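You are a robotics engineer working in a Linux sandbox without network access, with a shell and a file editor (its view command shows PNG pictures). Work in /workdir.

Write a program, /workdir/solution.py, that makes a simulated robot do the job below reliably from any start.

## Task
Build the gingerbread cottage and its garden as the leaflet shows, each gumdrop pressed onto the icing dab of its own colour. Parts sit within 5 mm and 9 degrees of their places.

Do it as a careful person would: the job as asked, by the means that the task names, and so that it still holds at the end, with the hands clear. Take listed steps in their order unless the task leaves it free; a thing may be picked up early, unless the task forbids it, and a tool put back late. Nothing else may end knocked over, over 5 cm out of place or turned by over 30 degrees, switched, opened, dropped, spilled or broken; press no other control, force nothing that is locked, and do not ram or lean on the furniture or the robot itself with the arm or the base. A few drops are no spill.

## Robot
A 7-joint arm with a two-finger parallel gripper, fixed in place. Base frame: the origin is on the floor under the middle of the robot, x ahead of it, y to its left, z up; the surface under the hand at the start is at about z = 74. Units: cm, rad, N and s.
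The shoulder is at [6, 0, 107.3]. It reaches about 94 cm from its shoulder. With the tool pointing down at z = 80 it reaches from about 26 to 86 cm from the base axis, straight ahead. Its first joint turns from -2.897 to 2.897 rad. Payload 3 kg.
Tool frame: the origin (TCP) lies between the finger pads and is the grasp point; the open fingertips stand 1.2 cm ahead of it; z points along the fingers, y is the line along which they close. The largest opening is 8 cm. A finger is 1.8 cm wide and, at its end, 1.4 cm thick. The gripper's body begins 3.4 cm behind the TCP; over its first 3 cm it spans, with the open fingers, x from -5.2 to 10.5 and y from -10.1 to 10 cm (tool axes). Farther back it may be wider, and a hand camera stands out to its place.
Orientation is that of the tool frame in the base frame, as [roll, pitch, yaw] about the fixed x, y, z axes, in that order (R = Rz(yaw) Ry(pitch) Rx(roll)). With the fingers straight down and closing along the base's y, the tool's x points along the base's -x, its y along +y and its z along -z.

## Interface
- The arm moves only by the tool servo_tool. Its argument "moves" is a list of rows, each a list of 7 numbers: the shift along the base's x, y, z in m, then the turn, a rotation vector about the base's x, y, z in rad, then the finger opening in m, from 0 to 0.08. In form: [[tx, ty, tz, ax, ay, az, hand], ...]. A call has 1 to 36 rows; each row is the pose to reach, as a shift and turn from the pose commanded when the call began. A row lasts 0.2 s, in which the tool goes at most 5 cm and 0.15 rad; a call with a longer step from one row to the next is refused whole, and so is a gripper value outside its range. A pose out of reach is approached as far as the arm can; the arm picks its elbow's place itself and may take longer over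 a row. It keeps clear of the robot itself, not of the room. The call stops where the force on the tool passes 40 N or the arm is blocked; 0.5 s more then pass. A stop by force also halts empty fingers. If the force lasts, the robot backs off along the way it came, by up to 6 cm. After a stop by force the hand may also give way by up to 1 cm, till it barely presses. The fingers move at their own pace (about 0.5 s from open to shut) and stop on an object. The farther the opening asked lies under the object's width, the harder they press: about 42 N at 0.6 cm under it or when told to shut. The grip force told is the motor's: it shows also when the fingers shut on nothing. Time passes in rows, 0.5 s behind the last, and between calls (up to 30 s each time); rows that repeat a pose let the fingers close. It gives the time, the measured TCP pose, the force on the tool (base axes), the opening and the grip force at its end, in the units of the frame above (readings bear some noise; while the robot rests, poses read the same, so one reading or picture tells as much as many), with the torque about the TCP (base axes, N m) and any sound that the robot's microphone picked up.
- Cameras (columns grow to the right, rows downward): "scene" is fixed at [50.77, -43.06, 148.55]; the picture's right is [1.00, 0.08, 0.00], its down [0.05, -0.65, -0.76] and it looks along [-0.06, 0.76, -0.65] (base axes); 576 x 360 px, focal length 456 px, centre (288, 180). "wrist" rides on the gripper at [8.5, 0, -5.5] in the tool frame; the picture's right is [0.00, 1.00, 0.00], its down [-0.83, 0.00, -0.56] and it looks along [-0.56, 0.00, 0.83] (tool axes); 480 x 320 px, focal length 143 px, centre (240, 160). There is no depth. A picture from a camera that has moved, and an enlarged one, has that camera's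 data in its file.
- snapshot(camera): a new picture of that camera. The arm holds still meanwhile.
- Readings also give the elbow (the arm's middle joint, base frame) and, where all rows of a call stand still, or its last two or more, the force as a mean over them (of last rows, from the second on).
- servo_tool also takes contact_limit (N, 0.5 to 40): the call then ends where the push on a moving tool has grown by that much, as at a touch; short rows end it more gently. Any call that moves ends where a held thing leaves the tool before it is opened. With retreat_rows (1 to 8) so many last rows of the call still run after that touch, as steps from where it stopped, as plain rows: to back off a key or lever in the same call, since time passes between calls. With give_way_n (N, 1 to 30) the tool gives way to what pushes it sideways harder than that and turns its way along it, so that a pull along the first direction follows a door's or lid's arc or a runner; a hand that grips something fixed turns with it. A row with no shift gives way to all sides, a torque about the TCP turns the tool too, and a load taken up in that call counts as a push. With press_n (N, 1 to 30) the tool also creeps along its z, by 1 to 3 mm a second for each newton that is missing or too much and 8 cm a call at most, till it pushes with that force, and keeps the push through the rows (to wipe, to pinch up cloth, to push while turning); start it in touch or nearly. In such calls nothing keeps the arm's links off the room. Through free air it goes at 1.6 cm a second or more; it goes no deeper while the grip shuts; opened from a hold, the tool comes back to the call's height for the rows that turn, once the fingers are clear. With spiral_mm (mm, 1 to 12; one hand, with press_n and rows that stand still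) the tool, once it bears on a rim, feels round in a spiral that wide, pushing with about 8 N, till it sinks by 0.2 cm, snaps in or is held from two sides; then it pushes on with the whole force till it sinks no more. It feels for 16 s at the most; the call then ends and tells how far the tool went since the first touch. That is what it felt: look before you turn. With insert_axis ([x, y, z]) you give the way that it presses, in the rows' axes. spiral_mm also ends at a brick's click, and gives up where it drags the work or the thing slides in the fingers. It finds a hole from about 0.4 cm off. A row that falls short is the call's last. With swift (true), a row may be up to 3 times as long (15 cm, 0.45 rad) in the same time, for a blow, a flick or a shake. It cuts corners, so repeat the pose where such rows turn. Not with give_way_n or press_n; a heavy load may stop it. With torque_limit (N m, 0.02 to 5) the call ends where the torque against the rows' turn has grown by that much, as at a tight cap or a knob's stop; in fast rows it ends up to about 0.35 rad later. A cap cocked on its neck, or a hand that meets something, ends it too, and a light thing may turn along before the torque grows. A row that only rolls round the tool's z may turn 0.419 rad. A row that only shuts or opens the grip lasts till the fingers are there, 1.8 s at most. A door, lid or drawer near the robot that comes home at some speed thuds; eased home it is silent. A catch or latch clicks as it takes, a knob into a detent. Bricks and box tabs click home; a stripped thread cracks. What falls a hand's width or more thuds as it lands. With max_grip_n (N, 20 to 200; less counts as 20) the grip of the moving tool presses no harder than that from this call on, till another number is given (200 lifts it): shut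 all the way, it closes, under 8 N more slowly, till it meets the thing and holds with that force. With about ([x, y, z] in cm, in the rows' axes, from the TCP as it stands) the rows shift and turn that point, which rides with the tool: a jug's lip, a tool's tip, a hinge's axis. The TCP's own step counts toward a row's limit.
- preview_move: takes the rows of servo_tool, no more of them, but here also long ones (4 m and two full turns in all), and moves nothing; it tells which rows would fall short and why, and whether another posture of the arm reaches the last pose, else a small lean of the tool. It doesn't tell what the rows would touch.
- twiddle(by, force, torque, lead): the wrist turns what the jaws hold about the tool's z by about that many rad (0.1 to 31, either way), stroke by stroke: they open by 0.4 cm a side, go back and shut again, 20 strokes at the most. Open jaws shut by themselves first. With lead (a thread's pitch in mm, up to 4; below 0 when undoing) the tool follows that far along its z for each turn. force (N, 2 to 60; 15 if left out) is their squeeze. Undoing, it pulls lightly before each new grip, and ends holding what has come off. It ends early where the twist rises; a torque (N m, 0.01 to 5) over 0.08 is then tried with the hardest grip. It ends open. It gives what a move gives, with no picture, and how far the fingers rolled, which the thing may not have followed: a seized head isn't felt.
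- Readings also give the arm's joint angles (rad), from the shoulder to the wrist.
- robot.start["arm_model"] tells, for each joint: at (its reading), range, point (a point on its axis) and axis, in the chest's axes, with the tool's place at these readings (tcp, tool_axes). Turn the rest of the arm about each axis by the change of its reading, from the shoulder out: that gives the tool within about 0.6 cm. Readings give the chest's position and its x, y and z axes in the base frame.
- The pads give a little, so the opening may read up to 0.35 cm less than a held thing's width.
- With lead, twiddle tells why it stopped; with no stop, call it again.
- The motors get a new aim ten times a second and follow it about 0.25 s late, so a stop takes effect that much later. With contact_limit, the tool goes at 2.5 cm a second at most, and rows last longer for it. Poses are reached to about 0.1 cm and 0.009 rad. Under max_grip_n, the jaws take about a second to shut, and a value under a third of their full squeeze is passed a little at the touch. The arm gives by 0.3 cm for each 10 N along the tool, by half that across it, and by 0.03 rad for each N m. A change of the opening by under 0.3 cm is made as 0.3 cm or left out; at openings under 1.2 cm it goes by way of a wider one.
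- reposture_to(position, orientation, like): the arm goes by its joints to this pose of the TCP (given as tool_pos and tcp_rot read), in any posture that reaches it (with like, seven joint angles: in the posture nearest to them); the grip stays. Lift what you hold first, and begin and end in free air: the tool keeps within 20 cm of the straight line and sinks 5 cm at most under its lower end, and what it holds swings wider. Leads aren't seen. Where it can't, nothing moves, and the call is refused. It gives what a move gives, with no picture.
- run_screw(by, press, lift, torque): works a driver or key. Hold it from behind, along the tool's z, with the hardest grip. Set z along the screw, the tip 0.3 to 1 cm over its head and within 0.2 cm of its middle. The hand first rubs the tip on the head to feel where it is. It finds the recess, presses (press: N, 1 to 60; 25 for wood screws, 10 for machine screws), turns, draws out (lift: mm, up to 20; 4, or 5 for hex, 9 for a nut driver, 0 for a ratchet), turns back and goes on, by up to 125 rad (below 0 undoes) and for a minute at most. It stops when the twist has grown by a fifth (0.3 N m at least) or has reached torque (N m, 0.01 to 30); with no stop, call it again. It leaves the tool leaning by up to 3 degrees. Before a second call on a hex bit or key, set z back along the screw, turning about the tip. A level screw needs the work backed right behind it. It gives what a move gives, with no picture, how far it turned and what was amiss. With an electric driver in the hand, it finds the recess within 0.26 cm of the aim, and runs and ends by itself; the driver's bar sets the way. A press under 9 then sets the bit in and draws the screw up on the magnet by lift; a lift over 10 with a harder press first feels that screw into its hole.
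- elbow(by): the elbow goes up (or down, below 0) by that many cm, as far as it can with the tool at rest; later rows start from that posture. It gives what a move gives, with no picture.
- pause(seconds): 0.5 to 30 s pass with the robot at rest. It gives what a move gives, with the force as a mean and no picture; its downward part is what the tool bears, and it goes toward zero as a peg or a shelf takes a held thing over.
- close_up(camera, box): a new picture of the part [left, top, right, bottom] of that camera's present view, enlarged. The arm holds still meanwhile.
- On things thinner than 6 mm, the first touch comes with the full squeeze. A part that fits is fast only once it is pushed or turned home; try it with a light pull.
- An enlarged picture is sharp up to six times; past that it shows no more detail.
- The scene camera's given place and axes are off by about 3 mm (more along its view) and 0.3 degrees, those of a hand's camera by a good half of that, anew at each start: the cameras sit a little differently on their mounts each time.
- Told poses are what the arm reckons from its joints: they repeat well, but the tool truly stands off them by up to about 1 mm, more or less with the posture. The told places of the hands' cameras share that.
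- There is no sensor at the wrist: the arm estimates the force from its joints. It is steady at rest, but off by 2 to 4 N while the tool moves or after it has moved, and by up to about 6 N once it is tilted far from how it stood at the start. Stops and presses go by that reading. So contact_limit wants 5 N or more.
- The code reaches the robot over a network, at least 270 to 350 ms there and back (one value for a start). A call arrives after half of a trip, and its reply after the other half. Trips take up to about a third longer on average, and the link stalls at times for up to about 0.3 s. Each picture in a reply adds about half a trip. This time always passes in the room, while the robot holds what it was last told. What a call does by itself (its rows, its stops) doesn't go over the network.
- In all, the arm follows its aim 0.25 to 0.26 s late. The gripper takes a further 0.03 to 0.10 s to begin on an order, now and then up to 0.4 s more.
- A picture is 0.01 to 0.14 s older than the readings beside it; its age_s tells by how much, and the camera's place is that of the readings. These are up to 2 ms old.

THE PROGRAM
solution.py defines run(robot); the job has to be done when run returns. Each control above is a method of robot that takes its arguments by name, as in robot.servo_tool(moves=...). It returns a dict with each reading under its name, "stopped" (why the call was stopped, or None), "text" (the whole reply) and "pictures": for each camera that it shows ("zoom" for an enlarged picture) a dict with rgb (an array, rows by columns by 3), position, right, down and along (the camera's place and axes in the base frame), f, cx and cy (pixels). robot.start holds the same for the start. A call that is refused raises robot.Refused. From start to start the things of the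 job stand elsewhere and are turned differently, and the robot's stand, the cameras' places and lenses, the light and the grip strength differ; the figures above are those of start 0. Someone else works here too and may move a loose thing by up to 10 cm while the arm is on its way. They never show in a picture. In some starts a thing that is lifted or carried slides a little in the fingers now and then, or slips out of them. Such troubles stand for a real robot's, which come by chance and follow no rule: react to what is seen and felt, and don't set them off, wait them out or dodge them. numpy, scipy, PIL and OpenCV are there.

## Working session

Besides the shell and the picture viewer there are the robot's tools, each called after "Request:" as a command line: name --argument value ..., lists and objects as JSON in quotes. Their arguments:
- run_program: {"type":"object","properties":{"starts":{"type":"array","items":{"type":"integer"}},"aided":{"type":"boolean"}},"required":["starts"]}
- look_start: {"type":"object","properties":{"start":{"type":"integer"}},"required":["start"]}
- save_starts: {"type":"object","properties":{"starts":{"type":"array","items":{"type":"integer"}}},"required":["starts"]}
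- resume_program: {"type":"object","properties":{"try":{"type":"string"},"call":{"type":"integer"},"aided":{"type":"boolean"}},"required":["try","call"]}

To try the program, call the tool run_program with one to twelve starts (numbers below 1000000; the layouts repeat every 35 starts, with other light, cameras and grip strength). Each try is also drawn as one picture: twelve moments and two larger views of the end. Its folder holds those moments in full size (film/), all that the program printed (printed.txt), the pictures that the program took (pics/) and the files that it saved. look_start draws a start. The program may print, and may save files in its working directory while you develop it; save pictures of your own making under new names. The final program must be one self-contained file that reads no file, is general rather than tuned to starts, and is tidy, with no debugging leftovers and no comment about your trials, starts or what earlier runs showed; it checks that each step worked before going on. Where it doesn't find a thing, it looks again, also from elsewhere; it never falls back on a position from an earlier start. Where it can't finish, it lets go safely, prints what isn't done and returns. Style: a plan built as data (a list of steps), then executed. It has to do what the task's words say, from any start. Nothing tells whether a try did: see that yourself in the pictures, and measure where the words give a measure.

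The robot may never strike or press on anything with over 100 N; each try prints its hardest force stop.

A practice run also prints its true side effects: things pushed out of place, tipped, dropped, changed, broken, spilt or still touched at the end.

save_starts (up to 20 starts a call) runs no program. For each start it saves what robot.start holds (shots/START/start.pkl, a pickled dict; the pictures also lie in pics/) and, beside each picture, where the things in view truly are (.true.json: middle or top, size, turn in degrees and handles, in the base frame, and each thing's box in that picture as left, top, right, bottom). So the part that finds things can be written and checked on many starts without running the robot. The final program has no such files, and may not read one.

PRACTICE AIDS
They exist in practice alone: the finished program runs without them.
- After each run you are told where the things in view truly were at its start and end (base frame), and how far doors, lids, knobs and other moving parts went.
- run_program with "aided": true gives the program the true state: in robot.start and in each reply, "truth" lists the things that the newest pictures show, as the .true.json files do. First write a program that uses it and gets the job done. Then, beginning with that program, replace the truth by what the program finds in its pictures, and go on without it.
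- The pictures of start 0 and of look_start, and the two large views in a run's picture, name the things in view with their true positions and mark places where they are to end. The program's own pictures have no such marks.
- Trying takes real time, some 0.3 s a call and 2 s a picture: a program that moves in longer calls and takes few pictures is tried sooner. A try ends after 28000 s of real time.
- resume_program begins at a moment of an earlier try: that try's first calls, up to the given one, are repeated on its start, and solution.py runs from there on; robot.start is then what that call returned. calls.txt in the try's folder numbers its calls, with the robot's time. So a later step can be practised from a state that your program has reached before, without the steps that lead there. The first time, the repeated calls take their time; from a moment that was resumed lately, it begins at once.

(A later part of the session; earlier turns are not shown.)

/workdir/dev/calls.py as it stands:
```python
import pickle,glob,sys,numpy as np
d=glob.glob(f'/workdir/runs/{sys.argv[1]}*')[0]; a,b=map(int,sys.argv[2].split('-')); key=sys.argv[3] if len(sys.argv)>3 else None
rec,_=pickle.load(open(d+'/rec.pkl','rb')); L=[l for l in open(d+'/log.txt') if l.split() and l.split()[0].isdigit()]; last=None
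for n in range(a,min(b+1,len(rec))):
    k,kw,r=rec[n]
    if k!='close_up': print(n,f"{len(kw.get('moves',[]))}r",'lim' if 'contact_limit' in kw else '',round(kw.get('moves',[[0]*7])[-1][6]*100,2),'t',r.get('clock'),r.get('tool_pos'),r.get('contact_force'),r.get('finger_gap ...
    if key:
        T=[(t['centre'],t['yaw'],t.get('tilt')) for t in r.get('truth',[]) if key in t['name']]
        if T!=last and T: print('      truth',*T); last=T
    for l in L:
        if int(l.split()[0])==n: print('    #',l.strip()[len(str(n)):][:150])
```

```bash
cd /workdir && cat src/d_scene.py
```

```text
# ------------------------------------------------------------------ what is where

FULL_TURN = np.arange(45) * 2 * np.pi / 45
# how a thing is searched for: its yaws, pixels per cm, and the slack of its fit (shifts and turns, in its own axes)
SEARCH = {
    "board": (FULL_TURN, 1.6, [0.5, 0.5, 0.02, 0.001, 0.001, 0.04]),
    "rack": (FULL_TURN, 2.0, [0.5, 0.5, 0.02, 0.001, 0.001, 0.04]),
    "roof": (FULL_TURN[:23], 3.0, [0.5, 0.5, 0.2, 0.02, 0.02, 0.05]),
    "wafer": (FULL_TURN[:23], 3.5, [0.5, 0.5, 0.3, 0.001, 0.03, 0.05]),
    "gumdrop": ([0.0], 5.0, [0.5, 0.5, 0.3, 0.001, 0.001, 0.001]),
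}
LEVELS = {"board": TABLE + 2, "rack": TABLE}
IN_RACK = [0.4, 0.2, 0.03, 0.03, 0.004, 0.008]


class Thing:
    """A thing with its pose, which rides with its carrier: the rack that it stands in, or the board."""

    def __init__(self, name, carrier=None, local=None):
        self.name, self.kind, self.shape = name, name.split()[-1], SHAPES[name]
        self.carrier, self.local = carrier, local
        self.on_edge = any(name == part for content in RACKS.values() for part, _ in content)
        self.step = None  # the one that has placed it

    @property
    def T(self):
        if self.carrier is None:
            return self.local
        return None if self.carrier.T is None else self.carrier.T @ self.local

    @T.setter
    def T(self, T):
        self.local = T if self.carrier is None else inv(self.carrier.T) @ T

    @property
    def cloud(self):
        return apply(self.T, self.shape.cloud)


def box_round(point, half, height=0.0):
    return point + np.array(list(itertools.product((-half, half), (-half, half), (-height, height))))


def clearance(tool, boxes, cloud):
    """How far each of the boxes, given in the tool's frame, is from the cloud and the table."""
    local = apply(inv(tool), cloud)
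    local = local[((local > boxes[:, 0::2].min(0) - 3) & (local < boxes[:, 1::2].max(0) + 3)).all(1), None]
    beyond = np.maximum(boxes[:, 0::2] - local, local - boxes[:, 1::2])
    distance = np.linalg.norm(np.maximum(beyond, 0), axis=2) + np.minimum(beyond.max(2), 0)
    lowest = np.minimum(boxes[:, 0::2] * tool[2, :3], boxes[:, 1::2] * tool[2, :3]).sum(1) + tool[2, 3]
    return np.minimum(distance.min(0, initial=3.0), lowest - TABLE)


class Scene:
    """Knows the things on the table, finds them and moves the hand about between them."""

    def __init__(self, robot):
        self.arm = Arm(robot)
        self.camera = Camera(self.arm)
        self.board, self.leaflet = Thing("board"), Thing("leaflet")
        self.things = [self.board, self.leaflet]
        for name, content in RACKS.items():
            rack = Thing(name)
            self.things += [rack] + [Thing(part, rack, shift(0, y, 0.8)) for part, y in content]
        self.things += [Thing(name) for name in ("roof", "roof", "wafer", *(colour + " gumdrop" for colour in DABS))]
        self.held, self.hold = None, np.eye(4)

    def others(self, *without):
        return [thing for thing in self.things if thing.T is not None and thing is not self.held and thing not in without]

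    def obstacles(self, *without):
        return np.concatenate([np.zeros((0, 3))] + [thing.cloud for thing in self.others(*without)])

    def blockers(self, thing):
        """The prisms that may hide a part of the thing from the camera."""
        near = self.arm.aim[:3, 3] if thing is self.held else thing.T[:3, 3]
        prisms = [prism for other in self.others(thing) if np.linalg.norm((other.T[:3, 3] - near)[:2]) < 28
                  for prism in other.shape.placed(other.T) if prism.high - prism.low > 0.02]
        if self.held not in (None, thing):
            prisms += self.held.shape.placed(self.arm.aim @ self.hold)
        return prisms

    def boxes(self):
        """The hand with what it holds."""
        boxes = hand_boxes(self.arm.gap)
        if self.held:
            cloud = apply(self.hold, self.held.shape.cloud)
            boxes = np.r_[boxes, [np.c_[cloud.min(0), cloud.max(0)].ravel()]]
        return boxes

    def route(self, goal):
        """Poses up, across and down to the goal, high enough to pass over everything and within reach."""
        arm, cloud, boxes, routes = self.arm, self.obstacles(), self.boxes(), []
        joints = arm.solve(goal)
        for rise, inward in itertools.product(np.arange(0, 41, 2), (0, 4, 9)):
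            height = min(arm.aim[2, 3], goal[2, 3]) + rise
            start, end = (shift(z=max(0, height - T[2, 3])) @ T for T in (arm.aim, goal))
            way = arm.arc(start, end, joints, inward)
            if rise == 40 or all(clearance(T, boxes, cloud).min() > 2.5 for T in [start, way[-1], *way]):
                routes.append(arm.line(arm.aim, start, 2.5) + [start] + way + arm.line(end, goal, 2.5))
                if all(arm.solve(T) is not None for T in way[1:-1:2]):
                    return routes[-1]
                if len(routes) == 6:
                    break
        return routes[0]

    def untwist(self):
        """Goes by the joints to a plain posture higher up, if one of the ways there keeps clear of everything."""
        arm, cloud, boxes, options = self.arm, self.obstacles(), self.boxes(), []
        upright = shift(*arm.aim[:3, 3]) @ hand_down(arm.stance(arm.aim)[2])
        for height, T in itertools.product((25, 32, 39), (arm.aim, upright)):
            T = shift(z=max(0, TABLE + height - T[2, 3])) @ T
            joints = arm.solve(T)
            if joints is not None and abs(joints[2]) < 0.4 and abs(joints[4]) < 1.0:
                way = [arm.forward(arm.joints + share * (joints - arm.joints))[0] for share in np.linspace(0, 1, 25)]
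                options.append((min(clearance(tool, boxes, cloud).min() for tool in way), T, joints))
        room, T, joints = max(options, key=lambda option: option[0], default=(0, None, None))
        self.note("untwist", room, arm.joints, joints)
        if room > 1.5:
            with contextlib.suppress(arm.robot.Refused):
                arm.reposture(T, joints)

    def travel(self, goal):
        arm, stop = self.arm, None
        for _ in range(3):
            if stop or (arm.twisted() and not self.held):
                arm.move(shift(z=np.clip(TABLE + 20 - arm.aim[2, 3], 0, 6)) @ arm.aim, step=2.0)
                self.untwist()
            stop = arm.follow(self.route(goal))
            if stop != "fell short":
                break
            self.note("short", arm.joints, (arm.tool - goal)[:3, 3])
        if stop:
            raise Trouble(f"the arm was stopped on its way ({stop})")

    def viewpoints(self, point, height, slant=0.0, facing=None):
        """Poses from which the camera looks at the point, the handiest first, each from another side."""
        arm, cloud, boxes, found = self.arm, self.obstacles(), self.boxes(), []
        headings = arm.azimuth(point) + np.arange(4) * np.pi / 2 if facing is None else facing
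        for heading in headings:
            for tilt, more, extra in ((-0.3, 0, 0), (-0.3, 0, 6), (0, 0.3, 0), (0.2, 0.5, 0), (-0.6, -0.3, 0), (0, 0.4, 8)):
                eye = point + (height + extra) * (UP - np.tan(slant + more) * rot(z=heading)[:3, 0])
                T = shift(*eye) @ hand_down(heading, tilt + 0.7 * slant) @ shift(*-MOUNT[:3, 3])
                q = arm.solve(T)
                if slant + more < 1 and q is not None and q[3] > 1.0 and clearance(T, boxes, cloud).min() > 2.5:
                    found.append((abs(q[6] - arm.joints[6]) + 5 * abs(more) + 0.1 * extra, T))
                    break
        return [T for _, T in sorted(found, key=lambda pair: pair[0])]

    def spot(self, thing, view, near, radius):
        """Searches the picture for the thing, with all that it carries. Returns a score and the pose."""
        yaws, scale, _ = SEARCH[thing.kind]
        prisms = thing.shape.prisms + [prism for other in self.things if other.carrier is thing and other is not self.held
                                       for prism in other.shape.placed(other.local)]
        taken = [(other.T, other.shape.high[:2] + min(thing.shape.high[:2]) / 2) for other in self.others(thing)
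                 if other.kind in ("board", "rack") or other.name == thing.name]
        return search(view, prisms, np.r_[near[:2], LEVELS.get(thing.kind, TABLE)], radius, yaws, scale, taken)

    def refit(self, thing, views, reach, slack=None, enough=0.5):
        """Fits the thing's pose to the pictures. Returns whether it is there."""
        slack = SEARCH[thing.kind][2] if slack is None else slack
        T = shift(*thing.T[:2, 3], LEVELS[thing.kind]) @ rot(z=yaw_of(thing.T)) if thing.kind in LEVELS else thing.T
        T, share = fit(views, thing.shape, T, slack, reach, self.blockers(thing))
        self.note("refit", thing.name, share, (inv(thing.T) @ T)[:3, 3], rotvec(inv(thing.T) @ T))
        if share > enough:
            thing.T = T
        return share > enough

    def turn_right_way(self, rack, view):
        """A rack looks the same either way round, so the outlines of the biscuits in it decide."""
        def agreement(T):
            rack.T = T
            return sum(fit([view], part.shape, part.T, IN_RACK, 0.5, self.blockers(part))[1]
                       for part in self.others() if part.carrier is rack)

        rack.T = max((rack.T, rack.T @ rot(z=np.pi)), key=agreement)

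    def sweep(self, azimuth, offsets):
        """Pictures from high up, at these angles round the shoulder."""
        for offset in offsets:
            point = self.arm.polar(azimuth + offset, 60, TABLE)
            self.travel(shift(*point + 42 * UP) @ hand_down(azimuth + offset + np.pi / 2, -0.3) @ shift(*-MOUNT[:3, 3]))
            yield self.camera.shoot(apply(shift(*point) @ rot(z=azimuth + offset), box_round(0, 1) * [32, 20, 0]))

    def survey(self):
        """Finds the board, where the fixed camera points or else anywhere in reach, and then all the rest."""
        arm, fixed = self.arm, self.arm.robot.start["pictures"]["scene"]
        focus = np.array(fixed["position"]) + np.array(fixed["along"]) * (TABLE - fixed["position"][2]) / fixed["along"][2]
        arm.move(shift(z=max(0, TABLE + 32 - arm.aim[2, 3])) @ arm.aim)
        for view in self.sweep(arm.azimuth(focus), (0, -0.4, 0.4, 0.8, -0.8, -1.2)):
            palest = view.rgb.min(2)
            self.camera.balance(view, view.rgb[palest >= np.percentile(palest, 97)])
            score, T = self.spot(self.board, view, view.eye, 26)
            if score > 0.33:
                self.board.T = T
                if self.refit(self.board, [view], 1.0):
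                    break
        else:
            raise Trouble("the cake board isn't in sight")
        icing = apply(self.board.T, np.mgrid[-13:13.1, -10:10.1, 0:1].reshape(3, -1).T)
        self.camera.balance(view, view.sample(view.project(icing)[None])[0])
        calibrated, views = self.camera.calibrate(), []
        for view in self.sweep(arm.azimuth(self.board.T[:3, 3]), (-0.7, -0.35, 0, 0.35, 0.7)):
            views.append(view)
            calibrated = calibrated or self.camera.calibrate()
        self.find_leaflet()
        for thing in self.things[2:]:
            if thing.carrier is None:
                score, T = max((self.spot(thing, view, view.eye, 32) for view in views), key=lambda pair: pair[0])
                thing.T = T if score > 0.4 else None
                self.note("survey", thing.name, score, T[:3, 3])

    def find_leaflet(self):
        """The leaflet stands behind the board and is only in the way; its foot tells where."""
        arm, middle = self.arm, self.board.T[:3, 3]
        azimuth = arm.azimuth(middle)
        near = arm.polar(azimuth, arm.radius(middle) + 24, TABLE)
        self.travel(shift(*arm.polar(azimuth, arm.radius(middle) - 5, TABLE + 36)) @ hand_down(azimuth, -0.1))
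        view = self.camera.shoot(box_round(near, 34))
        foot = Prism("paper", rectangle(-21, 21, 0, 4), -0.3, 0, self.leaflet.shape.prisms[0].frame)
        score, T = search(view, [foot], near, 12, azimuth - np.pi / 2 + np.arange(-5, 6) * 0.14, 1.5)
        self.note("leaflet", score, T[:3, 3], self.camera.white, self.camera.amend[:3, 3])
        if score > 0.25:
            self.leaflet.T = T
            self.refit(self.leaflet, [view], 2.0, [2, 2, 0.05, 0.003, 0.003, 0.1])

    def locate(self, thing):
        """Finds a thing on the table afresh: where it last was, from two sides, then all over. Returns the picture."""
        for wide in (False, True):
            if wide:
                views = self.sweep(self.arm.azimuth(self.board.T[:3, 3]), (0.9, 0.55, 0.2, -0.15, -0.5, -0.85))
                score, T = max((self.spot(thing, view, view.eye, 34) for view in views), key=lambda pair: pair[0])
                thing.T = T if score > 0.3 else None
            if thing.T is None:
                continue
            near, size = thing.T[:3, 3], max(thing.shape.high[:2])
            for viewpoint in self.viewpoints(near, 22 + size)[:2]:
                self.travel(viewpoint)
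                view = self.camera.shoot(box_round(near, 8 + size / 2))
                score, T = self.spot(thing, view, near, 12)
                self.note("spot", thing.name, score, T[:3, 3] - near)
                if score > 0.4:
                    thing.T = T
                    if self.refit(thing, [view], 0.7):
                        if thing.kind == "rack":
                            self.turn_right_way(thing, view)
                        return view
        raise Trouble(f"the {thing.name} isn't in sight")

    def examine(self, thing):
        """Measures a part that should stand in its rack or on the board, a biscuit by its face. Returns the picture."""
        middle, expected, blockers = apply(thing.T, thing.shape.middle), thing.T, self.blockers(thing)
        marks = apply(expected, thing.shape.marks[:, 0] + 0.1 * unit(thing.shape.marks[:, 2:].sum(1)))

        def hidden(T):
            return np.any([prism.hides((T @ MOUNT)[:3, 3], marks) for prism in blockers], 0).mean().round(1)

        if thing.on_edge:
            viewpoints = self.viewpoints(middle, 19, 0.65, yaw_of(expected) + np.pi / 2 + np.array([0, np.pi, 0.5, np.pi - 0.5]))
            slack, starts = [0.5, 0.1, 0.4, 0.04, 0.08, 0.03], [shift(), shift(z=1), shift(1.3), shift(-1.3)]
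            starts += [shift(-2 * tilt, 0, 0.5) @ rot(y=tilt) for tilt in (0.2, -0.2, 0.4, -0.4)]
        else:
            viewpoints = self.viewpoints(middle, 19, 0.65) if thing.kind == "gumdrop" else self.viewpoints(middle, 22)
            slack, starts = [0.6, 0.6, 0.15, 0.03, 0.05, 0.08], [shift(), shift(1.2), shift(-1.2), shift(y=1.2), shift(y=-1.2)]
        for viewpoint in sorted(viewpoints, key=hidden)[:2]:
            self.travel(viewpoint)
            view = self.camera.shoot(np.r_[thing.cloud, box_round(middle, 5, 3)])
            self.refit(thing.carrier, [view], 0.4, [0.1, 0.1, 0.02, 0.001, 0.001, 0.003])
            blockers, best = self.blockers(thing), (None, 0.6)
            for start in starts:
                best = max(best, fit([view], thing.shape, thing.T @ start, slack, 0.9, blockers), key=lambda pair: pair[1])
                if best[1] > 0.8:
                    break
            if best[0] is not None:
                self.note("examine", best[1], (inv(thing.T) @ best[0])[:3, 3], rotvec(inv(thing.T) @ best[0]))
                thing.T = best[0]
                return view
        raise Trouble(f"the {thing.name} isn't where it should be")
```

```bash
cd /workdir && cat src/b_shapes.py; cat dev/x_tok.py; cat dev/main.py; cat mk.sh
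```

```text
# ------------------------------------------------------------------ shapes

class Prism:
    """An outline in the x-y plane of `frame`, drawn out along its z from low to high."""

    def __init__(self, colour, outline, low, high, frame=np.eye(4)):
        outline = np.array(outline, float)
        ahead = np.roll(outline, -1, 0)
        if (outline[:, 0] * ahead[:, 1] - outline[:, 1] * ahead[:, 0]).sum() < 0:
            outline = outline[::-1]
        self.colour, self.outline, self.low, self.high, self.frame = colour, outline, low, high, frame
        self.sides = np.roll(outline, -1, 0) - outline
        self.rings = apply(frame, [[[x, y, z] for x, y in outline] for z in (low, high)])

    def placed(self, T):
        return Prism(self.colour, self.outline, self.low, self.high, T @ self.frame)

    def edges(self, pitch):
        """Points along the edges, each with the edge's direction and its two faces' normals."""
        normals = unit(np.c_[self.sides[:, 1], -self.sides[:, 0], np.zeros(len(self.sides))]) @ self.frame[:3, :3].T
        axis, rows = self.frame[:3, 2], []
        for k, normal in enumerate(normals):
            (a, b), (c, d) = self.rings[:, k], self.rings[:, (k + 1) % len(normals)]
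            for start, end, other in ((a, c, -axis), (b, d, axis), (a, b, normals[k - 1])):
                length = np.linalg.norm(end - start)
                if length > 0.22:
                    count = max(1, round(length / pitch))
                    for share in (np.arange(count) + 1) / (count + 1):
                        rows.append([start + share * (end - start), (end - start) / length, normal, other])
        return np.reshape(rows, (-1, 4, 3))

    def cloud(self, pitch=0.7):
        """Points over both ends and the edges, for clearances."""
        low, high = self.outline.min(0), self.outline.max(0)
        grid = np.mgrid[low[0] + 0.2:high[0]:1.5 * pitch, low[1] + 0.2:high[1]:1.5 * pitch].reshape(2, -1).T
        grid = grid[self.contains(grid)]
        ends = [apply(self.frame, np.c_[grid, np.full(len(grid), z)]) for z in (self.low, self.high)]
        return np.concatenate([*self.rings, self.edges(pitch)[:, 0], *ends])

    def crossings(self, a, b):
        way, to = (b - a)[:, None], self.outline[None] - a[:, None]
        det = way[..., 0] * self.sides[:, 1] - way[..., 1] * self.sides[:, 0] + 1e-12
        t = (to[..., 0] * self.sides[:, 1] - to[..., 1] * self.sides[:, 0]) / det
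        s = (to[..., 0] * way[..., 1] - to[..., 1] * way[..., 0]) / det
        return ((t >= 0) & (t < 1) & (s >= 0) & (s < 1)).sum(1)

    def contains(self, points):
        return self.crossings(points, points + [313.7, 171.3]) % 2 == 1

    def hides(self, eye, points):
        """Which of the points can't be seen from eye because of this prism."""
        back = inv(self.frame)
        eye, way = apply(back, eye), apply(back, points) - apply(back, eye)
        ends = (np.array([[self.low], [self.high]]) - eye[2]) / (way[:, 2] + 1e-12)
        near, far = np.maximum(ends.min(0), 0), np.minimum(ends.max(0), 1)
        a, b = (eye[:2] + way[:, :2] * np.clip(t, 0, 1)[:, None] for t in (near, far))
        return (near < far) & ((self.crossings(a, b) > 0) | self.contains(a))


class Shape:
    """Prisms, the first one lowest, and marks: points on edges that show in a picture."""

    def __init__(self, prisms, marks=None, pitch=0.3):
        self.prisms = prisms
        marks = marks or [(prism.colour, prism.edges(pitch)) for prism in prisms]
        self.marks = np.concatenate([rows for _, rows in marks])
        self.colours = np.concatenate([[colour] * len(rows) for colour, rows in marks])
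        self.cloud = np.concatenate([prism.cloud() for prism in prisms])
        self.low, self.high = self.cloud.min(0), self.cloud.max(0)
        self.middle = (self.low + self.high) / 2

    def placed(self, T):
        return [prism.placed(T) for prism in self.prisms]


def rectangle(x0, x1, y0, y1):
    return [(x0, y0), (x1, y0), (x1, y1), (x0, y1)]


def block(colour, x0, x1, y0, y1, z0, z1):
    return Prism(colour, rectangle(x0, x1, y0, y1), z0, z1)


def circle(radius, x=0.0, y=0.0, count=16):
    angles = np.arange(count) * 2 * np.pi / count
    return np.c_[x + radius * np.cos(angles), y + radius * np.sin(angles)]


def plate(colour, half):
    """An upright biscuit, given by the right half of its outline, with its foot's middle at the origin."""
    outline = half + [(-x, z) for x, z in half[::-1] if x]
    return Shape([Prism(colour, outline, -0.3, 0.3, rot(x=np.pi / 2))], pitch=0.2)


def notch(x, mouth, floor):
    lip = mouth + np.sign(floor - mouth) * 0.28
    return [(x - 0.53, mouth), (x - 0.34, lip), (x - 0.34, floor), (x + 0.34, floor), (x + 0.34, lip), (x + 0.53, mouth)]


def gumdrop(colour):
    """A stack of discs; its marks lie on the smooth skin, with normals a little to either side."""
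    profile = np.array([(1.02, 0), (1.01, 0.4), (1.0, 0.8), (0.98, 1.25), (0.88, 1.54), (0.7, 1.78), (0.37, 1.92), (0, 1.95)])
    discs = [Prism(colour, circle(r1), z0, z1) for (_, z0), (r1, z1) in zip(profile[:-2], profile[1:])]
    rows = []
    for k, (radius, z) in enumerate(profile[:-1]):
        below = np.array([0, -1.0]) if k == 0 else unit((profile[k] - profile[k - 1])[::-1] * [1, -1])
        above = unit((profile[k + 1] - profile[k])[::-1] * [1, -1])
        for angle in np.arange(32) * np.pi / 16:
            turn, side = rot(z=angle)[:3, :3], np.pi / 32
            rows.append(np.array([[radius, 0, z], [0, 1, 0], [below[0], 0, below[1]], [above[0], 0, above[1]]]) @ turn.T)
            middle, along = (profile[k] + profile[k + 1]) / 2, unit(profile[k + 1] - profile[k])
            rows.append(np.array([[middle[0], 0, middle[1]], [along[0], 0, along[1]],
                                  [above[0], -side, above[1]], [above[0], side, above[1]]]) @ turn.T)
    return Shape(discs, [(colour, np.array(rows))])


def rim(prism, pitch, side):
    """Marks round the prism's top that count as an outline from anywhere above; side is -1 round a hole."""
    rows = prism.edges(pitch)
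    rows = rows[rows[:, 3, 2] > 0.5]
    rows[:, 2] = 0.01 * side * rows[:, 2] - UP
    return rows


def board():
    """The cake board, with the middle of its iced top at the origin."""
    slots = [block("dark", x - a, x + a, y - b, y + b, -0.01, 0) for x, y, a, b in SLOTS]
    dabs = [Prism(colour, circle(1.21, x, y, 24), 0, 0.2) for colour, (x, y) in DABS.items()]
    marks = [("white", rim(slot, 0.3, -1)) for slot in slots] + [(dab.colour, dab.edges(0.4)) for dab in dabs]
    marks.append(("foil", rim(block("foil", -14.48, 14.48, -11.98, 11.98, -1.21, -1.2), 1.2, 1)))
    return Shape([block("white", -14, 14, -11.5, 11.5, -2, -0.01)] + slots + dabs, marks)


SLOTS = [(-8.7, 3.5, 0.33, 6.46), (-0.3, 3.5, 0.33, 6.46), (-6.1, -3.4, 0.33, 1.26),
         (9.0, 5.5, 1.46, 0.33), (-10.0, -9.5, 3.06, 0.33), (1.2, -9.5, 3.06, 0.33)]
DABS = {"red": (2.5, -5.2), "yellow": (7.0, -3.0), "green": (7.5, -8.0), "purple": (11.6, -5.2)}
GABLE = notch(4.2, 0, 3.1) + [(5.8, 0), (5.8, 2.8), (6.67, 3.35), (7.78, 4.62), (7.22, 5.1), (6.56, 4.48), (0.2, 9.8)]
BOUGHS = [(1.4, 1.2), (3.2, 1.2), (1.8, 3.4), (2.6, 3.4), (1.35, 5.4), (1.9, 5.4)]
SHAPES = {
    "board": board(),
    "wall": plate("biscuit", [(6.4, 0), (6.4, 6.9)] + notch(4.8, 6.9, 3.9)[::-1]),
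    "window gable": plate("biscuit", GABLE),
    "doorway gable": plate("biscuit", [(0, 4.3), (0.92, 3.92), (1.3, 3.0), (1.3, 0)] + GABLE),
    "door": plate("red", [(1.2, 0), (1.2, 3.9), (1.11, 4.36), (0.85, 4.75), (0.46, 5.01), (0, 5.1)]),
    "forked tree": plate("fir", [(1.4, 0)] + [(x, z + 1) for x, z in BOUGHS] + [(0.95, 8)] + notch(0, 8, 4.4)[:2:-1]),
    "pointed tree": plate("fir", notch(0, 0, 3.6)[3:] + [(1.4, 0)] + BOUGHS + [(0, 8.6)]),
    "fence": plate("biscuit", [(3, 0), (3, 3.4), (2.25, 4.2), (1.5, 3.4), (0.75, 4.2), (0, 3.4)]),
    "roof": Shape([block("biscuit", -4.15, 4.15, -6.4, 6.4, 0, 0.6)]
                  + [block("pink", -0.83, 0.83, y - 0.83, y + 0.83, 0.6, 2.0) for y in (-4, 0, 4)]),
    "wafer": Shape([Prism("wafer", circle(0.7), -6, 6, shift(z=0.7) @ rot(y=np.pi / 2))]),
    "big rack": Shape([block("dark", -6.45, 6.45, -8.0, 8.0, 0, 2.0)]),
    "small rack": Shape([block("dark", -3.7, 3.7, -8.9, 8.9, 0, 2.0)]),
    "leaflet": Shape([Prism("paper", rectangle(-21, 21, 0, 29.7), -0.3, 0, rot(x=1.09))], pitch=1.0),
    **{colour + " gumdrop": gumdrop(colour) for colour in DABS},
}
RACKS = {
    "big rack": [("wall", -5.7), ("wall", -1.9), ("window gable", 1.9), ("doorway gable", 5.7)],
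    "small rack": [("forked tree", -7.2), ("pointed tree", -3.6), ("door", 0), ("fence", 3.6), ("fence", 7.2)],
}


def hand_boxes(gap):
    """The hand as boxes (x0, x1, y0, y1, z0, z1) in the tool's frame: fingers first."""
    finger = [(0.9, 0, 1.4, -0.7, 1.2), (1.0, 0.7, 1.8, -1.3, -0.7), (1.0, 1.0, 2.2, -1.9, -1.3), (1.1, 1.1, 2.6, -3.4, -1.9)]
    boxes = [(-x, x, *sorted((side * (gap / 2 + a), side * (gap / 2 + b))), z0, z1)
             for x, a, b, z0, z1 in finger for side in (-1, 1)]
    return np.array(boxes + [(-2.0, 2.0, -10.1, 10.1, -6.0, -3.4), (-3.0, 3.0, -10.3, 10.3, -11, -6.0),
                             (-5.3, -2.0, -2.5, 2.5, -7.0, -3.4), (6.8, 10.7, -1.6, 1.6, -9.5, -4.6),
                             (2.0, 7.0, -1.0, 1.0, -9.5, -6.5), (-6.0, 6.0, -6.0, 6.0, -28, -10.5)])


def pads(gap):
    """The two dark finger pads in the tool's frame."""
    outline = [(-0.9, -0.6), (0.9, -0.6), (0.9, 0.88), (0.58, 1.2), (-0.58, 1.2), (-0.9, 0.88)]
    return Shape([Prism("dark", outline, low, low + 0.95, rot(x=np.pi / 2)) for low in (gap / 2, -gap / 2 - 0.95)], pitch=0.15)
"""x_tok.py 'tokens': yN/xN/zN/wN absolute offset in tool axes (cm, rad), oN ask (a,b rows), p picture"""
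import sys
open('/workdir/solution.py','w').write('''
import numpy as np
from PIL import Image
from scipy.spatial.transform import Rotation as R
def run(robot):
    s=robot.start; t=[s['clock']]; M=R.from_euler('xyz',s['tcp_rot']).as_matrix(); p0=np.array(s['tool_pos']); cur=np.zeros(6); want=np.zeros(6); o=1.5; out=''; k=0
    for tok in %r.split():
        if tok=='p':
            r=robot.close_up(camera='wrist',box=[195,180,285,240]); Image.fromarray(np.asarray(r['pictures']['zoom']['rgb']).astype('uint8')).save(f'z{k}.png'); k+=1; continue
        if tok[0]=='o':
            v=[float(x) for x in tok[1:].split(',')]; o=v[-1]; r=robot.servo_tool(moves=[[0,0,0,0,0,0,x/100] for x in v])
            if o<1.2 or 'crash' in r['text']: out+=f"{tok}:{r['finger_gap']}/{r['finger_force']}/{r['clock']-t[0]:.1f} "
        else:
            want['xyzuvw'.index(tok[0])]=float(tok[1:]); d=want-cur; cur=want.copy(); n=int(max(2,np.ceil(np.linalg.norm(d[:3])/.8)))
            r=robot.servo_tool(moves=[[*(M@d[:3]/100*min(1,j/(n-1))).tolist(),*(M@d[3:]*min(1,j/(n-1))).tolist(),o/100] for j in range(1,n+1)])
            if tok[0]!='z': out+=f"| {tok}({(M.T@(np.array(r['tool_pos'])-p0))[1]:.2f}) "
        t[0]=r['clock']
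        if 'crash' in r['text']: out+='CRASH'; break
    print(out)
'''%sys.argv[1])

# ---- dev hook
import pickle, traceback, copy, time as _time
_LOG=open('log.txt','w')
def _f(x):
    if isinstance(x,(np.ndarray,np.floating,float)): return str(np.round(x,3).tolist()).replace(', ',' ')
    return str(x)
class Spy:
    def __init__(s,r): s._r=r; s.start=r.start; s.Refused=r.Refused; s.n=0; s.now=r.start.get('truth',[]); s.rec=[('start',{},s.slim(r.start))]
    def slim(s,rep):
        rep=dict(rep); rep['pictures']={k:{a:b for a,b in p.items() if a!='rgb'} for k,p in rep.get('pictures',{}).items()}; return rep
    def __getattr__(s,k):
        f=getattr(s._r,k)
        def g(**kw):
            rep=f(**kw); s.n+=1; s.rec.append((k,kw,s.slim(rep)))
            if rep.get('truth'): s.now=rep['truth']
            for l in rep['text'].split('\n'):
                if 'heard' in l: log('SOUND',l[-100:])
            if rep.get('stopped'): log('STOP',str(rep['stopped'])[:100],rep['contact_force'])
            return rep
        return g
SPY=None
def log(*a): _LOG.write(f'{SPY.n if SPY else 0} '+' '.join(_f(x) for x in a)+'\n'); _LOG.flush()
Builder.note=lambda self,*a: log(*a)
Scene.note=lambda self,*a: log(*a)
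_do=Builder.do
def _do2(self,step):
    log('=== STEP',step.part,'clock',self.arm.reply['clock'])
    SPY.states[SPY.n]=(PLAN_INDEX(step),[(t.name,None if t.carrier is None else self.things.index(t.carrier),t.local) for t in self.things],self.camera.white,self.camera.amend,self.arm.aim,self.arm.opening)
    return _do(self,step)
PLAN_INDEX=lambda step:[k for k,s in enumerate(PLAN) if s is step][0]
Builder.do=_do2
_run=run
def run(robot):
    global SPY
    SPY=Spy(robot); SPY.states={}
    try: _run(SPY)
    except Exception: log('EXC',traceback.format_exc()[-900:])
    finally:
        log('END clock',SPY.rec[-1][2].get('clock')); pickle.dump((SPY.rec,SPY.states),open('rec.pkl','wb')); pickle.dump(SPY.shots,open('shots.pkl','wb'))
_init=Builder.__init__
def _init2(self,robot):
    _init(self,robot); SPY.b=self; SPY.shots={}
Builder.__init__=_init2
_shoot=Camera.shoot
def _shoot2(self,points):
    v=_shoot(self,points); b=SPY.b
    SPY.shots[SPY.n]=([(t.name,None if t.carrier is None else b.things.index(t.carrier),t.local) for t in b.things],None if b.held is None else b.things.index(b.held),b.hold,self.white,self.amend,b.arm.aim,b.arm.gap)
    return v
Camera.shoot=_shoot2
#!/bin/sh
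cd /workdir; cat src/*.py dev/main.py $1 > solution.py; python3 -m py_compile solution.py && python3 -m pyflakes solution.py 2>/dev/null; true
```

```bash
cd /workdir && cat src/c_view.py
```

```text
# ------------------------------------------------------------------ pictures

# log(red / green), log(blue / green), their spread, least and most brightness, all against the board's white
COLOURS = {
    "table": (0.07, -0.34, 0.06, 0.3, 2), "tray": (-0.42, 0.24, 0.2, 0.2, 2), "white": (0, 0, 0.06, 0.55, 2),
    "paper": (0.02, -0.09, 0.06, 0.45, 2), "dark": (-0.09, 0.05, 0.14, 0, 0.38), "biscuit": (0.48, -0.47, 0.11, 0.12, 2),
    "pink": (0.45, 0.19, 0.11, 0.3, 2), "wafer": (0.24, -0.5, 0.06, 0.3, 2), "fir": (-0.5, -0.48, 0.15, 0.08, 2),
    "red": (1.1, 0.0, 0.25, 0.2, 2), "yellow": (0.18, -1.25, 0.25, 0.3, 2), "green": (-0.75, -0.64, 0.2, 0.2, 2),
    "purple": (0.53, 0.68, 0.2, 0.15, 2), "foil": (0, 0.04, 0.06, 0.3, 2),
}
MOUNT = shift(8.5, 0, -5.56) @ rot(y=-0.597) @ rot(z=np.pi / 2)


def strangeness(rgb, colour):
    """How many spreads the white-balanced pixels lie from the colour."""
    red, blue, spread, least, most = COLOURS[colour]
    logs = np.log(rgb + 0.01)
    bright = rgb.max(-1)
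    hue = np.hypot(logs[..., 0] - logs[..., 1] - red, (logs[..., 2] - logs[..., 1] - blue) / 1.3) / spread
    return np.hypot(hue, np.maximum(np.maximum(least - bright, bright - most), 0) / 0.06)


def likeness(rgb, colour):
    return 1 / (1 + (strangeness(rgb, colour) / 1.7) ** 4)


class View:
    """One picture of the wrist camera, white-balanced, with the camera's corrected pose."""

    def __init__(self, picture, white, amend, gap):
        self.told = shift(*picture["position"])
        axes = np.array([picture[key] for key in ("right", "down", "along")]).T
        self.told[:3, :3] = Rotation.from_matrix(axes).as_matrix()
        self.f, self.centre = picture["f"], np.array([picture["cx"], picture["cy"]]) - 0.5
        self.rgb = (np.asarray(picture["rgb"]) / white).astype(np.float32)
        self.T = self.told @ amend
        self.tool = self.told @ inv(MOUNT)
        boxes = hand_boxes(gap)[:9] + [-0.15, 0.15, -0.05, 0.05, -0.1, 0.15]
        self.hand = [block("white", *box).placed(self.tool) for box in boxes]

    @property
    def eye(self):
        return self.T[:3, 3]

    def project(self, points):
        local = apply(inv(self.T), points)
        return self.centre + self.f * local[..., :2] / np.maximum(local[..., 2:], 0.05)

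    def sample(self, pixels):
        pixels = pixels.astype(np.float32)
        return cv2.remap(self.rgb, pixels[..., 0], pixels[..., 1], cv2.INTER_LINEAR, borderValue=(1, 0, 1))

    def shows(self, points, blockers=(), border=5):
        pixels = self.project(points)
        seen = ((pixels > border) & (pixels < np.array(self.rgb.shape[1::-1]) - border)).all(1)
        for prism in [*blockers, *self.hand]:
            seen[seen] = ~prism.hides(self.eye, points[seen])
        return seen

    def top_view(self, centre, half, scale):
        """The level plane through centre as this picture shows it: rows along y, columns along x."""
        steps = (np.arange(2 * half + 1) - half) / scale
        return self.sample(self.project(centre + np.dstack([*np.meshgrid(steps, steps), np.zeros((len(steps),) * 2)])))


def stencil(prisms, eye, centre, half, scale):
    """Which prism, counted from 1, the top view round centre would show at each pixel."""
    labels = np.zeros((2 * half + 1,) * 2, np.uint8)
    floor = prisms[0].rings[..., 2].max()
    for label, prism in enumerate(prisms, 1):
        rings = prism.rings.copy()
        if label > 1:
            rings[..., 2] = np.maximum(rings[..., 2], floor)
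        flat = eye + (rings - eye) * ((centre[2] - eye[2]) / np.minimum(rings[..., 2:] - eye[2], -1))
        low, high = np.round(((flat - centre)[..., :2] * scale + half) * 16).astype(np.int32)
        for polygon in (low, high, *np.stack([low, high, np.roll(high, -1, 0), np.roll(low, -1, 0)], 1)):
            cv2.fillPoly(labels, [polygon], label, shift=4)
    return labels


def match(view, prisms, near, radius, yaws, scale, taken):
    """The best score, and its pose, of the prisms' coloured silhouette over places round near and the yaws."""
    corners = np.concatenate([prism.rings.reshape(-1, 3) for prism in prisms])
    centre = near + UP * prisms[0].rings[..., 2].max()
    slant = np.linalg.norm((view.eye - near)[:2]) / (view.eye[2] - near[2])
    size = 1.25 * np.linalg.norm(corners[:, :2], axis=1).max() + np.ptp(corners[:, 2]) * min(slant, 1.5) + 1.5
    half, span = int(size * scale), int(np.ceil(radius * scale))
    top = view.top_view(centre, half + span, scale)
    colours = np.array([""] + [prism.colour for prism in prisms])
    maps = {colour: likeness(top, colour) for colour in set(colours[1:])}
    ground = np.maximum(likeness(top, "table"), likeness(top, "tray")) - maps[colours[1]]
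    steps = (np.arange(2 * span + 1) - span) / scale
    places = near[:2] + np.dstack(np.meshgrid(steps, steps))
    barred = np.zeros(places.shape[:2], bool)
    for T, extent in taken:
        barred |= (np.abs((places - T[:2, 3]) @ rot(z=yaw_of(T))[:2, :2]) < extent).all(2)
    best = (-1.0, shift(*near))
    for yaw in yaws:
        labels = stencil([prism.placed(shift(*near) @ rot(z=yaw)) for prism in prisms], view.eye, centre, half, scale)
        away = cv2.distanceTransform((labels == 0).astype(np.uint8), cv2.DIST_L2, 3)
        ring = ((away > 0) & (away <= max(0.7 * scale, 2))).astype(np.float32)
        masks = {colour: (colours[labels] == colour).astype(np.float32) for colour in maps}
        weights = {colour: mask.sum() ** 0.3 for colour, mask in masks.items() if mask.any()}
        body = sum(cv2.matchTemplate(maps[colour], masks[colour] * (weight / masks[colour].sum()), cv2.TM_CCORR)
                   for colour, weight in weights.items()) / sum(weights.values())
        scores = body * (1 + cv2.matchTemplate(ground, ring / ring.sum(), cv2.TM_CCORR)) / 2
        scores[barred] = -1
        where = np.unravel_index(scores.argmax(), scores.shape)
        if scores[where] > best[0]:
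            best = (float(scores[where]), shift(*places[where], near[2]) @ rot(z=yaw))
    return best


def search(view, prisms, near, radius, yaws, scale, taken=()):
    """Looks for a thing that stands within radius of near, but not in the `taken` rectangles (pose, half size)."""
    score, T = match(view, prisms, near, radius, yaws, scale, taken)
    if np.linalg.norm(T[:3, 3] - near) > 3:
        score, T = match(view, prisms, T[:3, 3], 4, yaws, scale, taken)
    fine = yaw_of(T) + np.arange(-3, 4) * 0.035 if len(yaws) > 1 else yaws
    return match(view, prisms, T[:3, 3], 1.2, fine, 2 * scale, taken)


def trace(view, shape, T, reach, blockers):
    """For the marks in view: their points, their normals in the picture and up to three edges found along those."""
    points, along, first, second = (shape.marks @ T[:3, :3].T).transpose(1, 0, 2)
    points = points + T[:3, 3]
    sight = unit(view.eye - points)
    facing = np.sort([(first * sight).sum(1), (second * sight).sum(1)], 0)
    outline = facing[0] <= 0
    crease = (facing[0] > 0.2) & ((first * second).sum(1) < 0.6)
    keep = (facing[1] > 0) & (outline | crease) & (np.abs((along * sight).sum(1)) < 0.995)
    outward = unit(first + second)
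    keep[keep] = view.shows((points + 0.1 * outward + 0.05 * sight)[keep], [*shape.placed(T), *blockers])
    for prism in blockers:
        alike = keep & outline & (shape.colours == prism.colour)
        if alike.any():
            keep[alike] = ~prism.hides(view.eye, (points + 0.06 * outward - 25 * sight)[alike])
    if not keep.any():
        return None
    points, along, outward, outline, colours = (a[keep] for a in (points, along, outward, outline, shape.colours))
    pixels = view.project(points)
    tangent = unit(view.project(points + 0.01 * along) - pixels)
    normal = tangent[:, ::-1] * [1, -1]
    normal *= np.sign(((view.project(points + 0.01 * outward) - pixels) * normal).sum(1))[:, None]
    zoom = view.f / apply(inv(view.T), points)[:, 2]
    limit = np.clip(reach * zoom, 2.0, 45)
    steps = np.arange(-np.ceil(limit.max()) - 4, np.ceil(limit.max()) + 4.1, 0.5)
    lines = pixels[:, None] + steps[:, None] * normal[:, None]
    profile = sum(view.sample(lines + side * tangent[:, None]) for side in (-1.2, 0, 1.2)) / 3
    smooth = ndimage.gaussian_filter1d(profile, 1.5, axis=1)
    slope = np.linalg.norm(ndimage.gaussian_filter1d(profile, 1.8, axis=1, order=1), axis=2)
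    strange = np.zeros_like(slope)
    for colour in set(colours):
        strange[colours == colour] = strangeness(smooth[colours == colour], colour)
    light = smooth.mean(2)
    inside, outside = np.roll(strange, 5, 1), np.roll(strange, -5, 1)
    drop = np.where((colours == "white")[:, None], (np.roll(light, 4, 1) - np.roll(light, -4, 1)) * 25, outside - inside)
    suits = np.where(outline[:, None], np.clip(drop / 2, 0, 1), 0.5 * (outside < 2.2)) * (inside < 2.6)
    peak = (slope > np.roll(slope, 1, 1)) & (slope >= np.roll(slope, -1, 1)) & (np.abs(steps) <= limit[:, None])
    merit = peak * suits * np.clip(slope / 0.03 - 0.2, 0, 1) ** 0.5 * (1 + np.minimum(slope, 0.1) * 5) / 1.5
    rows, picks = np.arange(len(points))[:, None], np.clip(np.argsort(-merit, 1)[:, :3], 1, len(steps) - 2)
    a, b, c = (slope[rows, picks + k] for k in (-1, 0, 1))
    offsets = steps[picks] + 0.5 * np.clip(0.5 * (a - c) / (a - 2 * b + c - 1e-9), -1, 1)
    return dict(points=shape.marks[keep, 0], normal=normal, zoom=zoom, noise=np.hypot(0.35, 0.015 * zoom), outline=outline,
                merit=merit[rows, picks], found=(pixels * normal).sum(1)[:, None] + offsets)


def misfit(view, sighting, T, tolerance, swell=0.0):
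    """Each mark's distance from the likeliest edge, in units of its noise, and the weight that it earns."""
    noise = sighting["noise"][:, None]
    expected = (view.project(apply(T, sighting["points"])) * sighting["normal"]).sum(1)[:, None]
    gaps = expected + swell * noise * sighting["outline"][:, None] - sighting["found"]
    weights = sighting["merit"] / (1 + (gaps / np.hypot(1.5 * noise, tolerance * sighting["zoom"][:, None])) ** 2) ** 2
    rows, picks = np.arange(len(gaps)), weights.argmax(1)
    return (gaps / noise)[rows, picks], weights[rows, picks]


def adjust(views, shape, place, slack, reach, blockers=(), blur=1.0):
    """Fits numbers, expected within slack of zero, so that the shape's edges meet those in the pictures.

    place(numbers, view) gives the shape's pose for a view. Blur may swell the outline a little in each picture.
    Returns the numbers and the share of the outline that was found.
    """
    count = len(slack)
    slack = np.r_[slack, np.full(len(views), blur)]
    numbers = np.zeros(len(slack))
    for scope in (reach, reach / 2, min(reach / 4, 0.1)):
        sightings = [(k, view, trace(view, shape, place(numbers[:count], view), scope, blockers))
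                     for k, view in enumerate(views, count)]
        sightings = [entry for entry in sightings if entry[2]]
        for tolerance in scope * np.array([0.8, 0.5, 0.3, 0.15, 0.1]):
            normal, pull = np.eye(len(slack)), -numbers / slack
            for k, view, sighting in sightings:
                gaps, weights = misfit(view, sighting, place(numbers[:count], view), tolerance, numbers[k])
                tries = numbers[:count] + 1e-3 * np.r_[np.zeros((1, count)), np.diag(slack[:count])]
                pixels = np.array([view.project(apply(place(row, view), sighting["points"])) for row in tries])
                slopes = np.zeros((len(gaps), len(slack)))
                slopes[:, :count] = (((pixels[1:] - pixels[0]) * sighting["normal"]).sum(2) * 1e3 / sighting["noise"]).T
                slopes[:, k] = sighting["outline"] * blur
                weights = weights * min(1, 40 / len(gaps)) / (1 + (tolerance / 0.06) ** 2)
                normal += slopes.T @ (slopes * weights[:, None])
                pull -= slopes.T @ (gaps * weights)
            numbers = numbers + slack * np.linalg.solve(normal, pull)
    hits = []
    for k, view, sighting in sightings:
        gaps, weights = misfit(view, sighting, place(numbers[:count], view), 0.03, numbers[k])
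        hits += list(((np.abs(gaps) < 3.5) & (weights > 0.01))[sighting["outline"]])
    return numbers[:count], sum(hits) / max(len(hits), 12)


def fit(views, shape, T, slack, reach, blockers=()):
    """The shape's pose near T; slack is how far it may be shifted along and turned about its own axes."""
    numbers, share = adjust(views, shape, lambda x, view: T @ pose(x[:3], x[3:]), slack, reach, blockers)
    return T @ pose(numbers[:3], numbers[3:]), share


def slide(view, shape, hold, blockers):
    """How far a held part has slid out along the fingers, going by the ends of its outline."""
    slides = np.arange(-0.1, 1.0, 0.025)
    sighting = trace(view, shape, view.tool @ shift(z=0.35) @ hold, 0.7, blockers)
    if sighting is None:
        return 0.0
    expected = np.array([(view.project(apply(view.tool @ shift(z=z) @ hold, sighting["points"])) * sighting["normal"]).sum(1)
                         for z in slides])
    rate = np.abs(expected[-1] - expected[0]) / np.ptp(slides) + 1e-6
    gaps = (expected[..., None] - sighting["found"]) / rate[:, None]
    votes = (sighting["merit"] / (1 + (gaps / 0.08) ** 2) ** 2).max(2)
    scores = votes[:, sighting["outline"] & (rate > 0.3 * sighting["zoom"])].sum(1)
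    return slides[scores.argmax()] if scores.max() > scores[np.abs(slides) < 0.13].max() + 0.9 else 0.0


class Camera:
    """The wrist camera. Every picture also tells the arm where its commanded pose really lies."""

    def __init__(self, arm):
        self.arm = arm
        self.white = np.array([200.0, 200.0, 195.0])
        self.amend = np.eye(4)
        self.lens = View(arm.robot.start["pictures"]["wrist"], self.white, self.amend, arm.gap)

    def shoot(self, points):
        """A picture that is enlarged to just hold the points."""
        size = np.array(self.lens.rgb.shape[1::-1], float)
        self.lens.T = self.arm.aim @ MOUNT
        pixels = np.clip(self.lens.project(points), 0, size)
        half = size * np.clip(1.12 * (np.ptp(pixels, axis=0) / size).max(), 1 / 6, 1) / 2
        middle = np.clip((pixels.min(0) + pixels.max(0)) / 2, half, size - half)
        reply = self.arm.robot.close_up(camera="wrist", box=[float(v) for v in (*middle - half, *middle + half)])
        view = View(reply["pictures"]["zoom"], self.white, self.amend, self.arm.gap)
        self.arm.rebase(view.tool)
        return view

    def balance(self, view, whites):
        """Takes these colours of the picture as white, in it and from now on."""
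        tint = np.median(whites, 0)
        view.rgb /= tint
        self.white = self.white * tint

    def calibrate(self):
        """Finds how the camera sits on its mount from where it sees the finger pads."""
        gap = self.arm.jaws(3.0)
        view = self.shoot(apply(self.arm.aim, 1.2 * pads(gap).cloud))
        view.hand = view.hand[2:]
        numbers, share = adjust([view], pads(gap), lambda x, _: view.told @ inv(pose(x[:3], x[3:])) @ inv(MOUNT),
                                [0.15] * 3 + [0.002] * 3, 0.4)
        if share > 0.5:
            self.amend = pose(numbers[:3], numbers[3:])
        return share > 0.5
```

```bash
cd /workdir && python3 dev/calls.py 162_start192 285-295 | cut -c1-260; python3 dev/x_tok.py 'w.02 o.49 o1.5'
```

```text
285 16r  1.5 t 582.1 [68.74, 36.2, 97.03] [-0.3, -0.1, 0.3] 1.49 0.0
    #  spot small rack 0.711 [0.0 0.0 -0.007]
    #  refit small rack 0.964 [0.017 -0.039 0.007] [-0.0 0.0 0.017]
    #  choose fence 1.834 [-2.289 0.0 3.287] 0.296 0.955
287 1r  0.0 t 589.4 [68.73, 36.21, 97.04] [-0.3, 0.0, 0.4] 0.0 31.8
288 1r  1.5 t 590.4 [68.73, 36.21, 97.04] [-0.3, -0.1, 0.5] 1.49 0.1
289 20r  1.5 t 595.4 [67.98, 37.13, 81.6] [-0.2, 1.1, 0.8] 1.49 0.0
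    #  refit fence 1.0 [0.001 -0.074 0.0] [-0.003 0.0 0.0]
291 2r  1.5 t 597.2 [67.96, 37.14, 80.14] [0.7, 0.9, 0.0] 1.49 0.1
292 5r lim 1.5 t 599.0 [67.99, 37.19, 78.08] [1.0, 1.0, 1.0] 1.49 0.1
293 1r  0.49 t 600.2 [67.99, 37.18, 78.08] [1.0, 0.9, 1.1] 0.59 40.4
    #  SOUND heard: crash
    #  gripped 0.59 40.4
294 1r  1.5 t 601.5 [67.99, 37.19, 78.08] [1.0, 0.9, 1.0] 1.52 0.0
295 4r  1.5 t 603.1 [67.94, 37.12, 82.09] [-0.4, 1.5, 0.0] 1.52 0.1
    #  trouble the fingers missed the fence
```

Request:
resume_program --try "162_start192" --call 292 --aided true

```text
start 192: the program ran to its end; ended at 603 s after 3 calls; force stops 0; side effects: none; picture: runs/172_start192/film.png
truly, at the start (base frame, cm): iced cake board middle [48.1, 44.4, 75.1], turned -43.0 degrees; gingerbread side wall middle [33.3, 65.2, 78.2], turned 21.0 degrees; doorway gable middle [30.6, 72.2, 79.7], turned 21.0 degrees; gingerbread roof panel middle [22.6, 52.9, 75.0], turned 57.0 degrees; gingerbread fence middle [66.3, 35.5, 76.9], turned 45.0 degrees; gingerbread side wall middle [34.7, 61.6, 78.2], turned 21.0 degrees; window gable middle [32.0, 68.7, 79.7], turned 21.0 degrees; gingerbread roof panel middle [9.2, 71.0, 75.0], turned -91.0 degrees; gingerbread fence middle [68.9, 33.0, 76.9], turned 45.0 degrees; forked tree half middle [76.5, 25.3, 78.8], turned 45.0 degrees; pointed tree half middle [74.0, 27.9, 79.1], turned 45.0 degrees; red gingerbread door middle [71.4, 30.4, 77.3], turned 45.0 degrees; wafer roll middle [75.9, 9.5, 74.7], turned -79.0 degrees; red gumdrop middle [43.4, 24.7, 75.0], turned -80.0 degrees; yellow gumdrop middle [68.8, 47.1, 75.0], turned -6.0 degrees; green gumdrop middle [56.7, 9.2, 75.0], turned -125.0 degrees
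truly, at the end (base frame, cm): iced cake board middle [48.1, 44.4, 75.1], turned -43.0 degrees; doorway gable middle [44.0, 46.4, 80.9], turned 137.0 degrees; gingerbread roof panel middle [50.2, 47.2, 83.9], turned 137.0 degrees; gingerbread fence middle [66.3, 35.5, 76.9], turned 44.0 degrees; gingerbread roof panel middle [44.2, 52.7, 83.9], turned 137.0 degrees; gingerbread fence middle [34.4, 44.2, 77.1], turned 137.0 degrees; forked tree half middle [58.5, 42.3, 79.0], turned 137.0 degrees; pointed tree half middle [58.5, 42.2, 80.3], turned 47.0 degrees; red gingerbread door middle [41.4, 46.1, 77.5], turned -133.0 degrees; wafer roll middle [47.1, 49.8, 86.6], turned 137.0 degrees; yellow gumdrop middle [68.8, 47.1, 75.0], turned -6.0 degrees; green gumdrop middle [56.7, 9.2, 75.0], turned -125.0 degrees; purple gumdrop middle [73.6, 38.4, 75.0], turned -65.0 degrees; narrow slotted block middle [71.3, 30.4, 75.0], turned -46.0 degrees; blue sweet tile middle [63.4, 22.4, 74.5], turned -45.0 degrees; leaflet middle [68.7, 68.3, 87.3], turned -49.0 degrees
| w.02(-0.04) o.49:0.59/8.4/1.2
```

```bash
cd /workdir && python3 dev/x_tok.py 'o.5 o1.5'
```

```text
(no output)
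```

Request:
resume_program --try "162_start192" --call 292 --aided true

```text
start 192: the program ran to its end; ended at 601 s after 1 calls; force stops 0; side effects: gb fence0 broken; bit~0/0 is still touched; picture: runs/173_start192/film.png
truly, at the start (base frame, cm): iced cake board middle [48.1, 44.4, 75.1], turned -43.0 degrees; gingerbread side wall middle [33.3, 65.2, 78.2], turned 21.0 degrees; doorway gable middle [30.6, 72.2, 79.7], turned 21.0 degrees; gingerbread roof panel middle [22.6, 52.9, 75.0], turned 57.0 degrees; gingerbread fence middle [66.3, 35.5, 76.9], turned 45.0 degrees; gingerbread side wall middle [34.7, 61.6, 78.2], turned 21.0 degrees; window gable middle [32.0, 68.7, 79.7], turned 21.0 degrees; gingerbread roof panel middle [9.2, 71.0, 75.0], turned -91.0 degrees; gingerbread fence middle [68.9, 33.0, 76.9], turned 45.0 degrees; forked tree half middle [76.5, 25.3, 78.8], turned 45.0 degrees; pointed tree half middle [74.0, 27.9, 79.1], turned 45.0 degrees; red gingerbread door middle [71.4, 30.4, 77.3], turned 45.0 degrees; wafer roll middle [75.9, 9.5, 74.7], turned -79.0 degrees; red gumdrop middle [43.4, 24.7, 75.0], turned -80.0 degrees; yellow gumdrop middle [68.8, 47.1, 75.0], turned -6.0 degrees; green gumdrop middle [56.7, 9.2, 75.0], turned -125.0 degrees
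truly, at the end (base frame, cm): iced cake board middle [48.1, 44.4, 75.1], turned -43.0 degrees; doorway gable middle [44.0, 46.4, 80.9], turned 137.0 degrees; gingerbread roof panel middle [50.2, 47.2, 83.9], turned 137.0 degrees; gingerbread fence middle [148.9, -1873.8, -5997.9], turned 45.0 degrees; gingerbread roof panel middle [44.2, 52.7, 83.9], turned 137.0 degrees; gingerbread fence middle [34.4, 44.2, 77.1], turned 137.0 degrees; forked tree half middle [58.5, 42.3, 79.0], turned 137.0 degrees; pointed tree half middle [58.5, 42.2, 80.3], turned 47.0 degrees; red gingerbread door middle [41.4, 46.1, 77.5], turned -133.0 degrees; wafer roll middle [47.1, 49.8, 86.6], turned 137.0 degrees; yellow gumdrop middle [68.8, 47.1, 75.0], turned -6.0 degrees; green gumdrop middle [56.7, 9.2, 75.0], turned -125.0 degrees; narrow slotted block middle [71.4, 30.4, 75.0], turned -45.0 degrees; blue sweet tile middle [63.4, 22.4, 74.5], turned -45.0 degrees; leaflet middle [68.7, 68.3, 87.3], turned -49.0 degrees
o.5:0.59/41.5/1.4 CRASH
```

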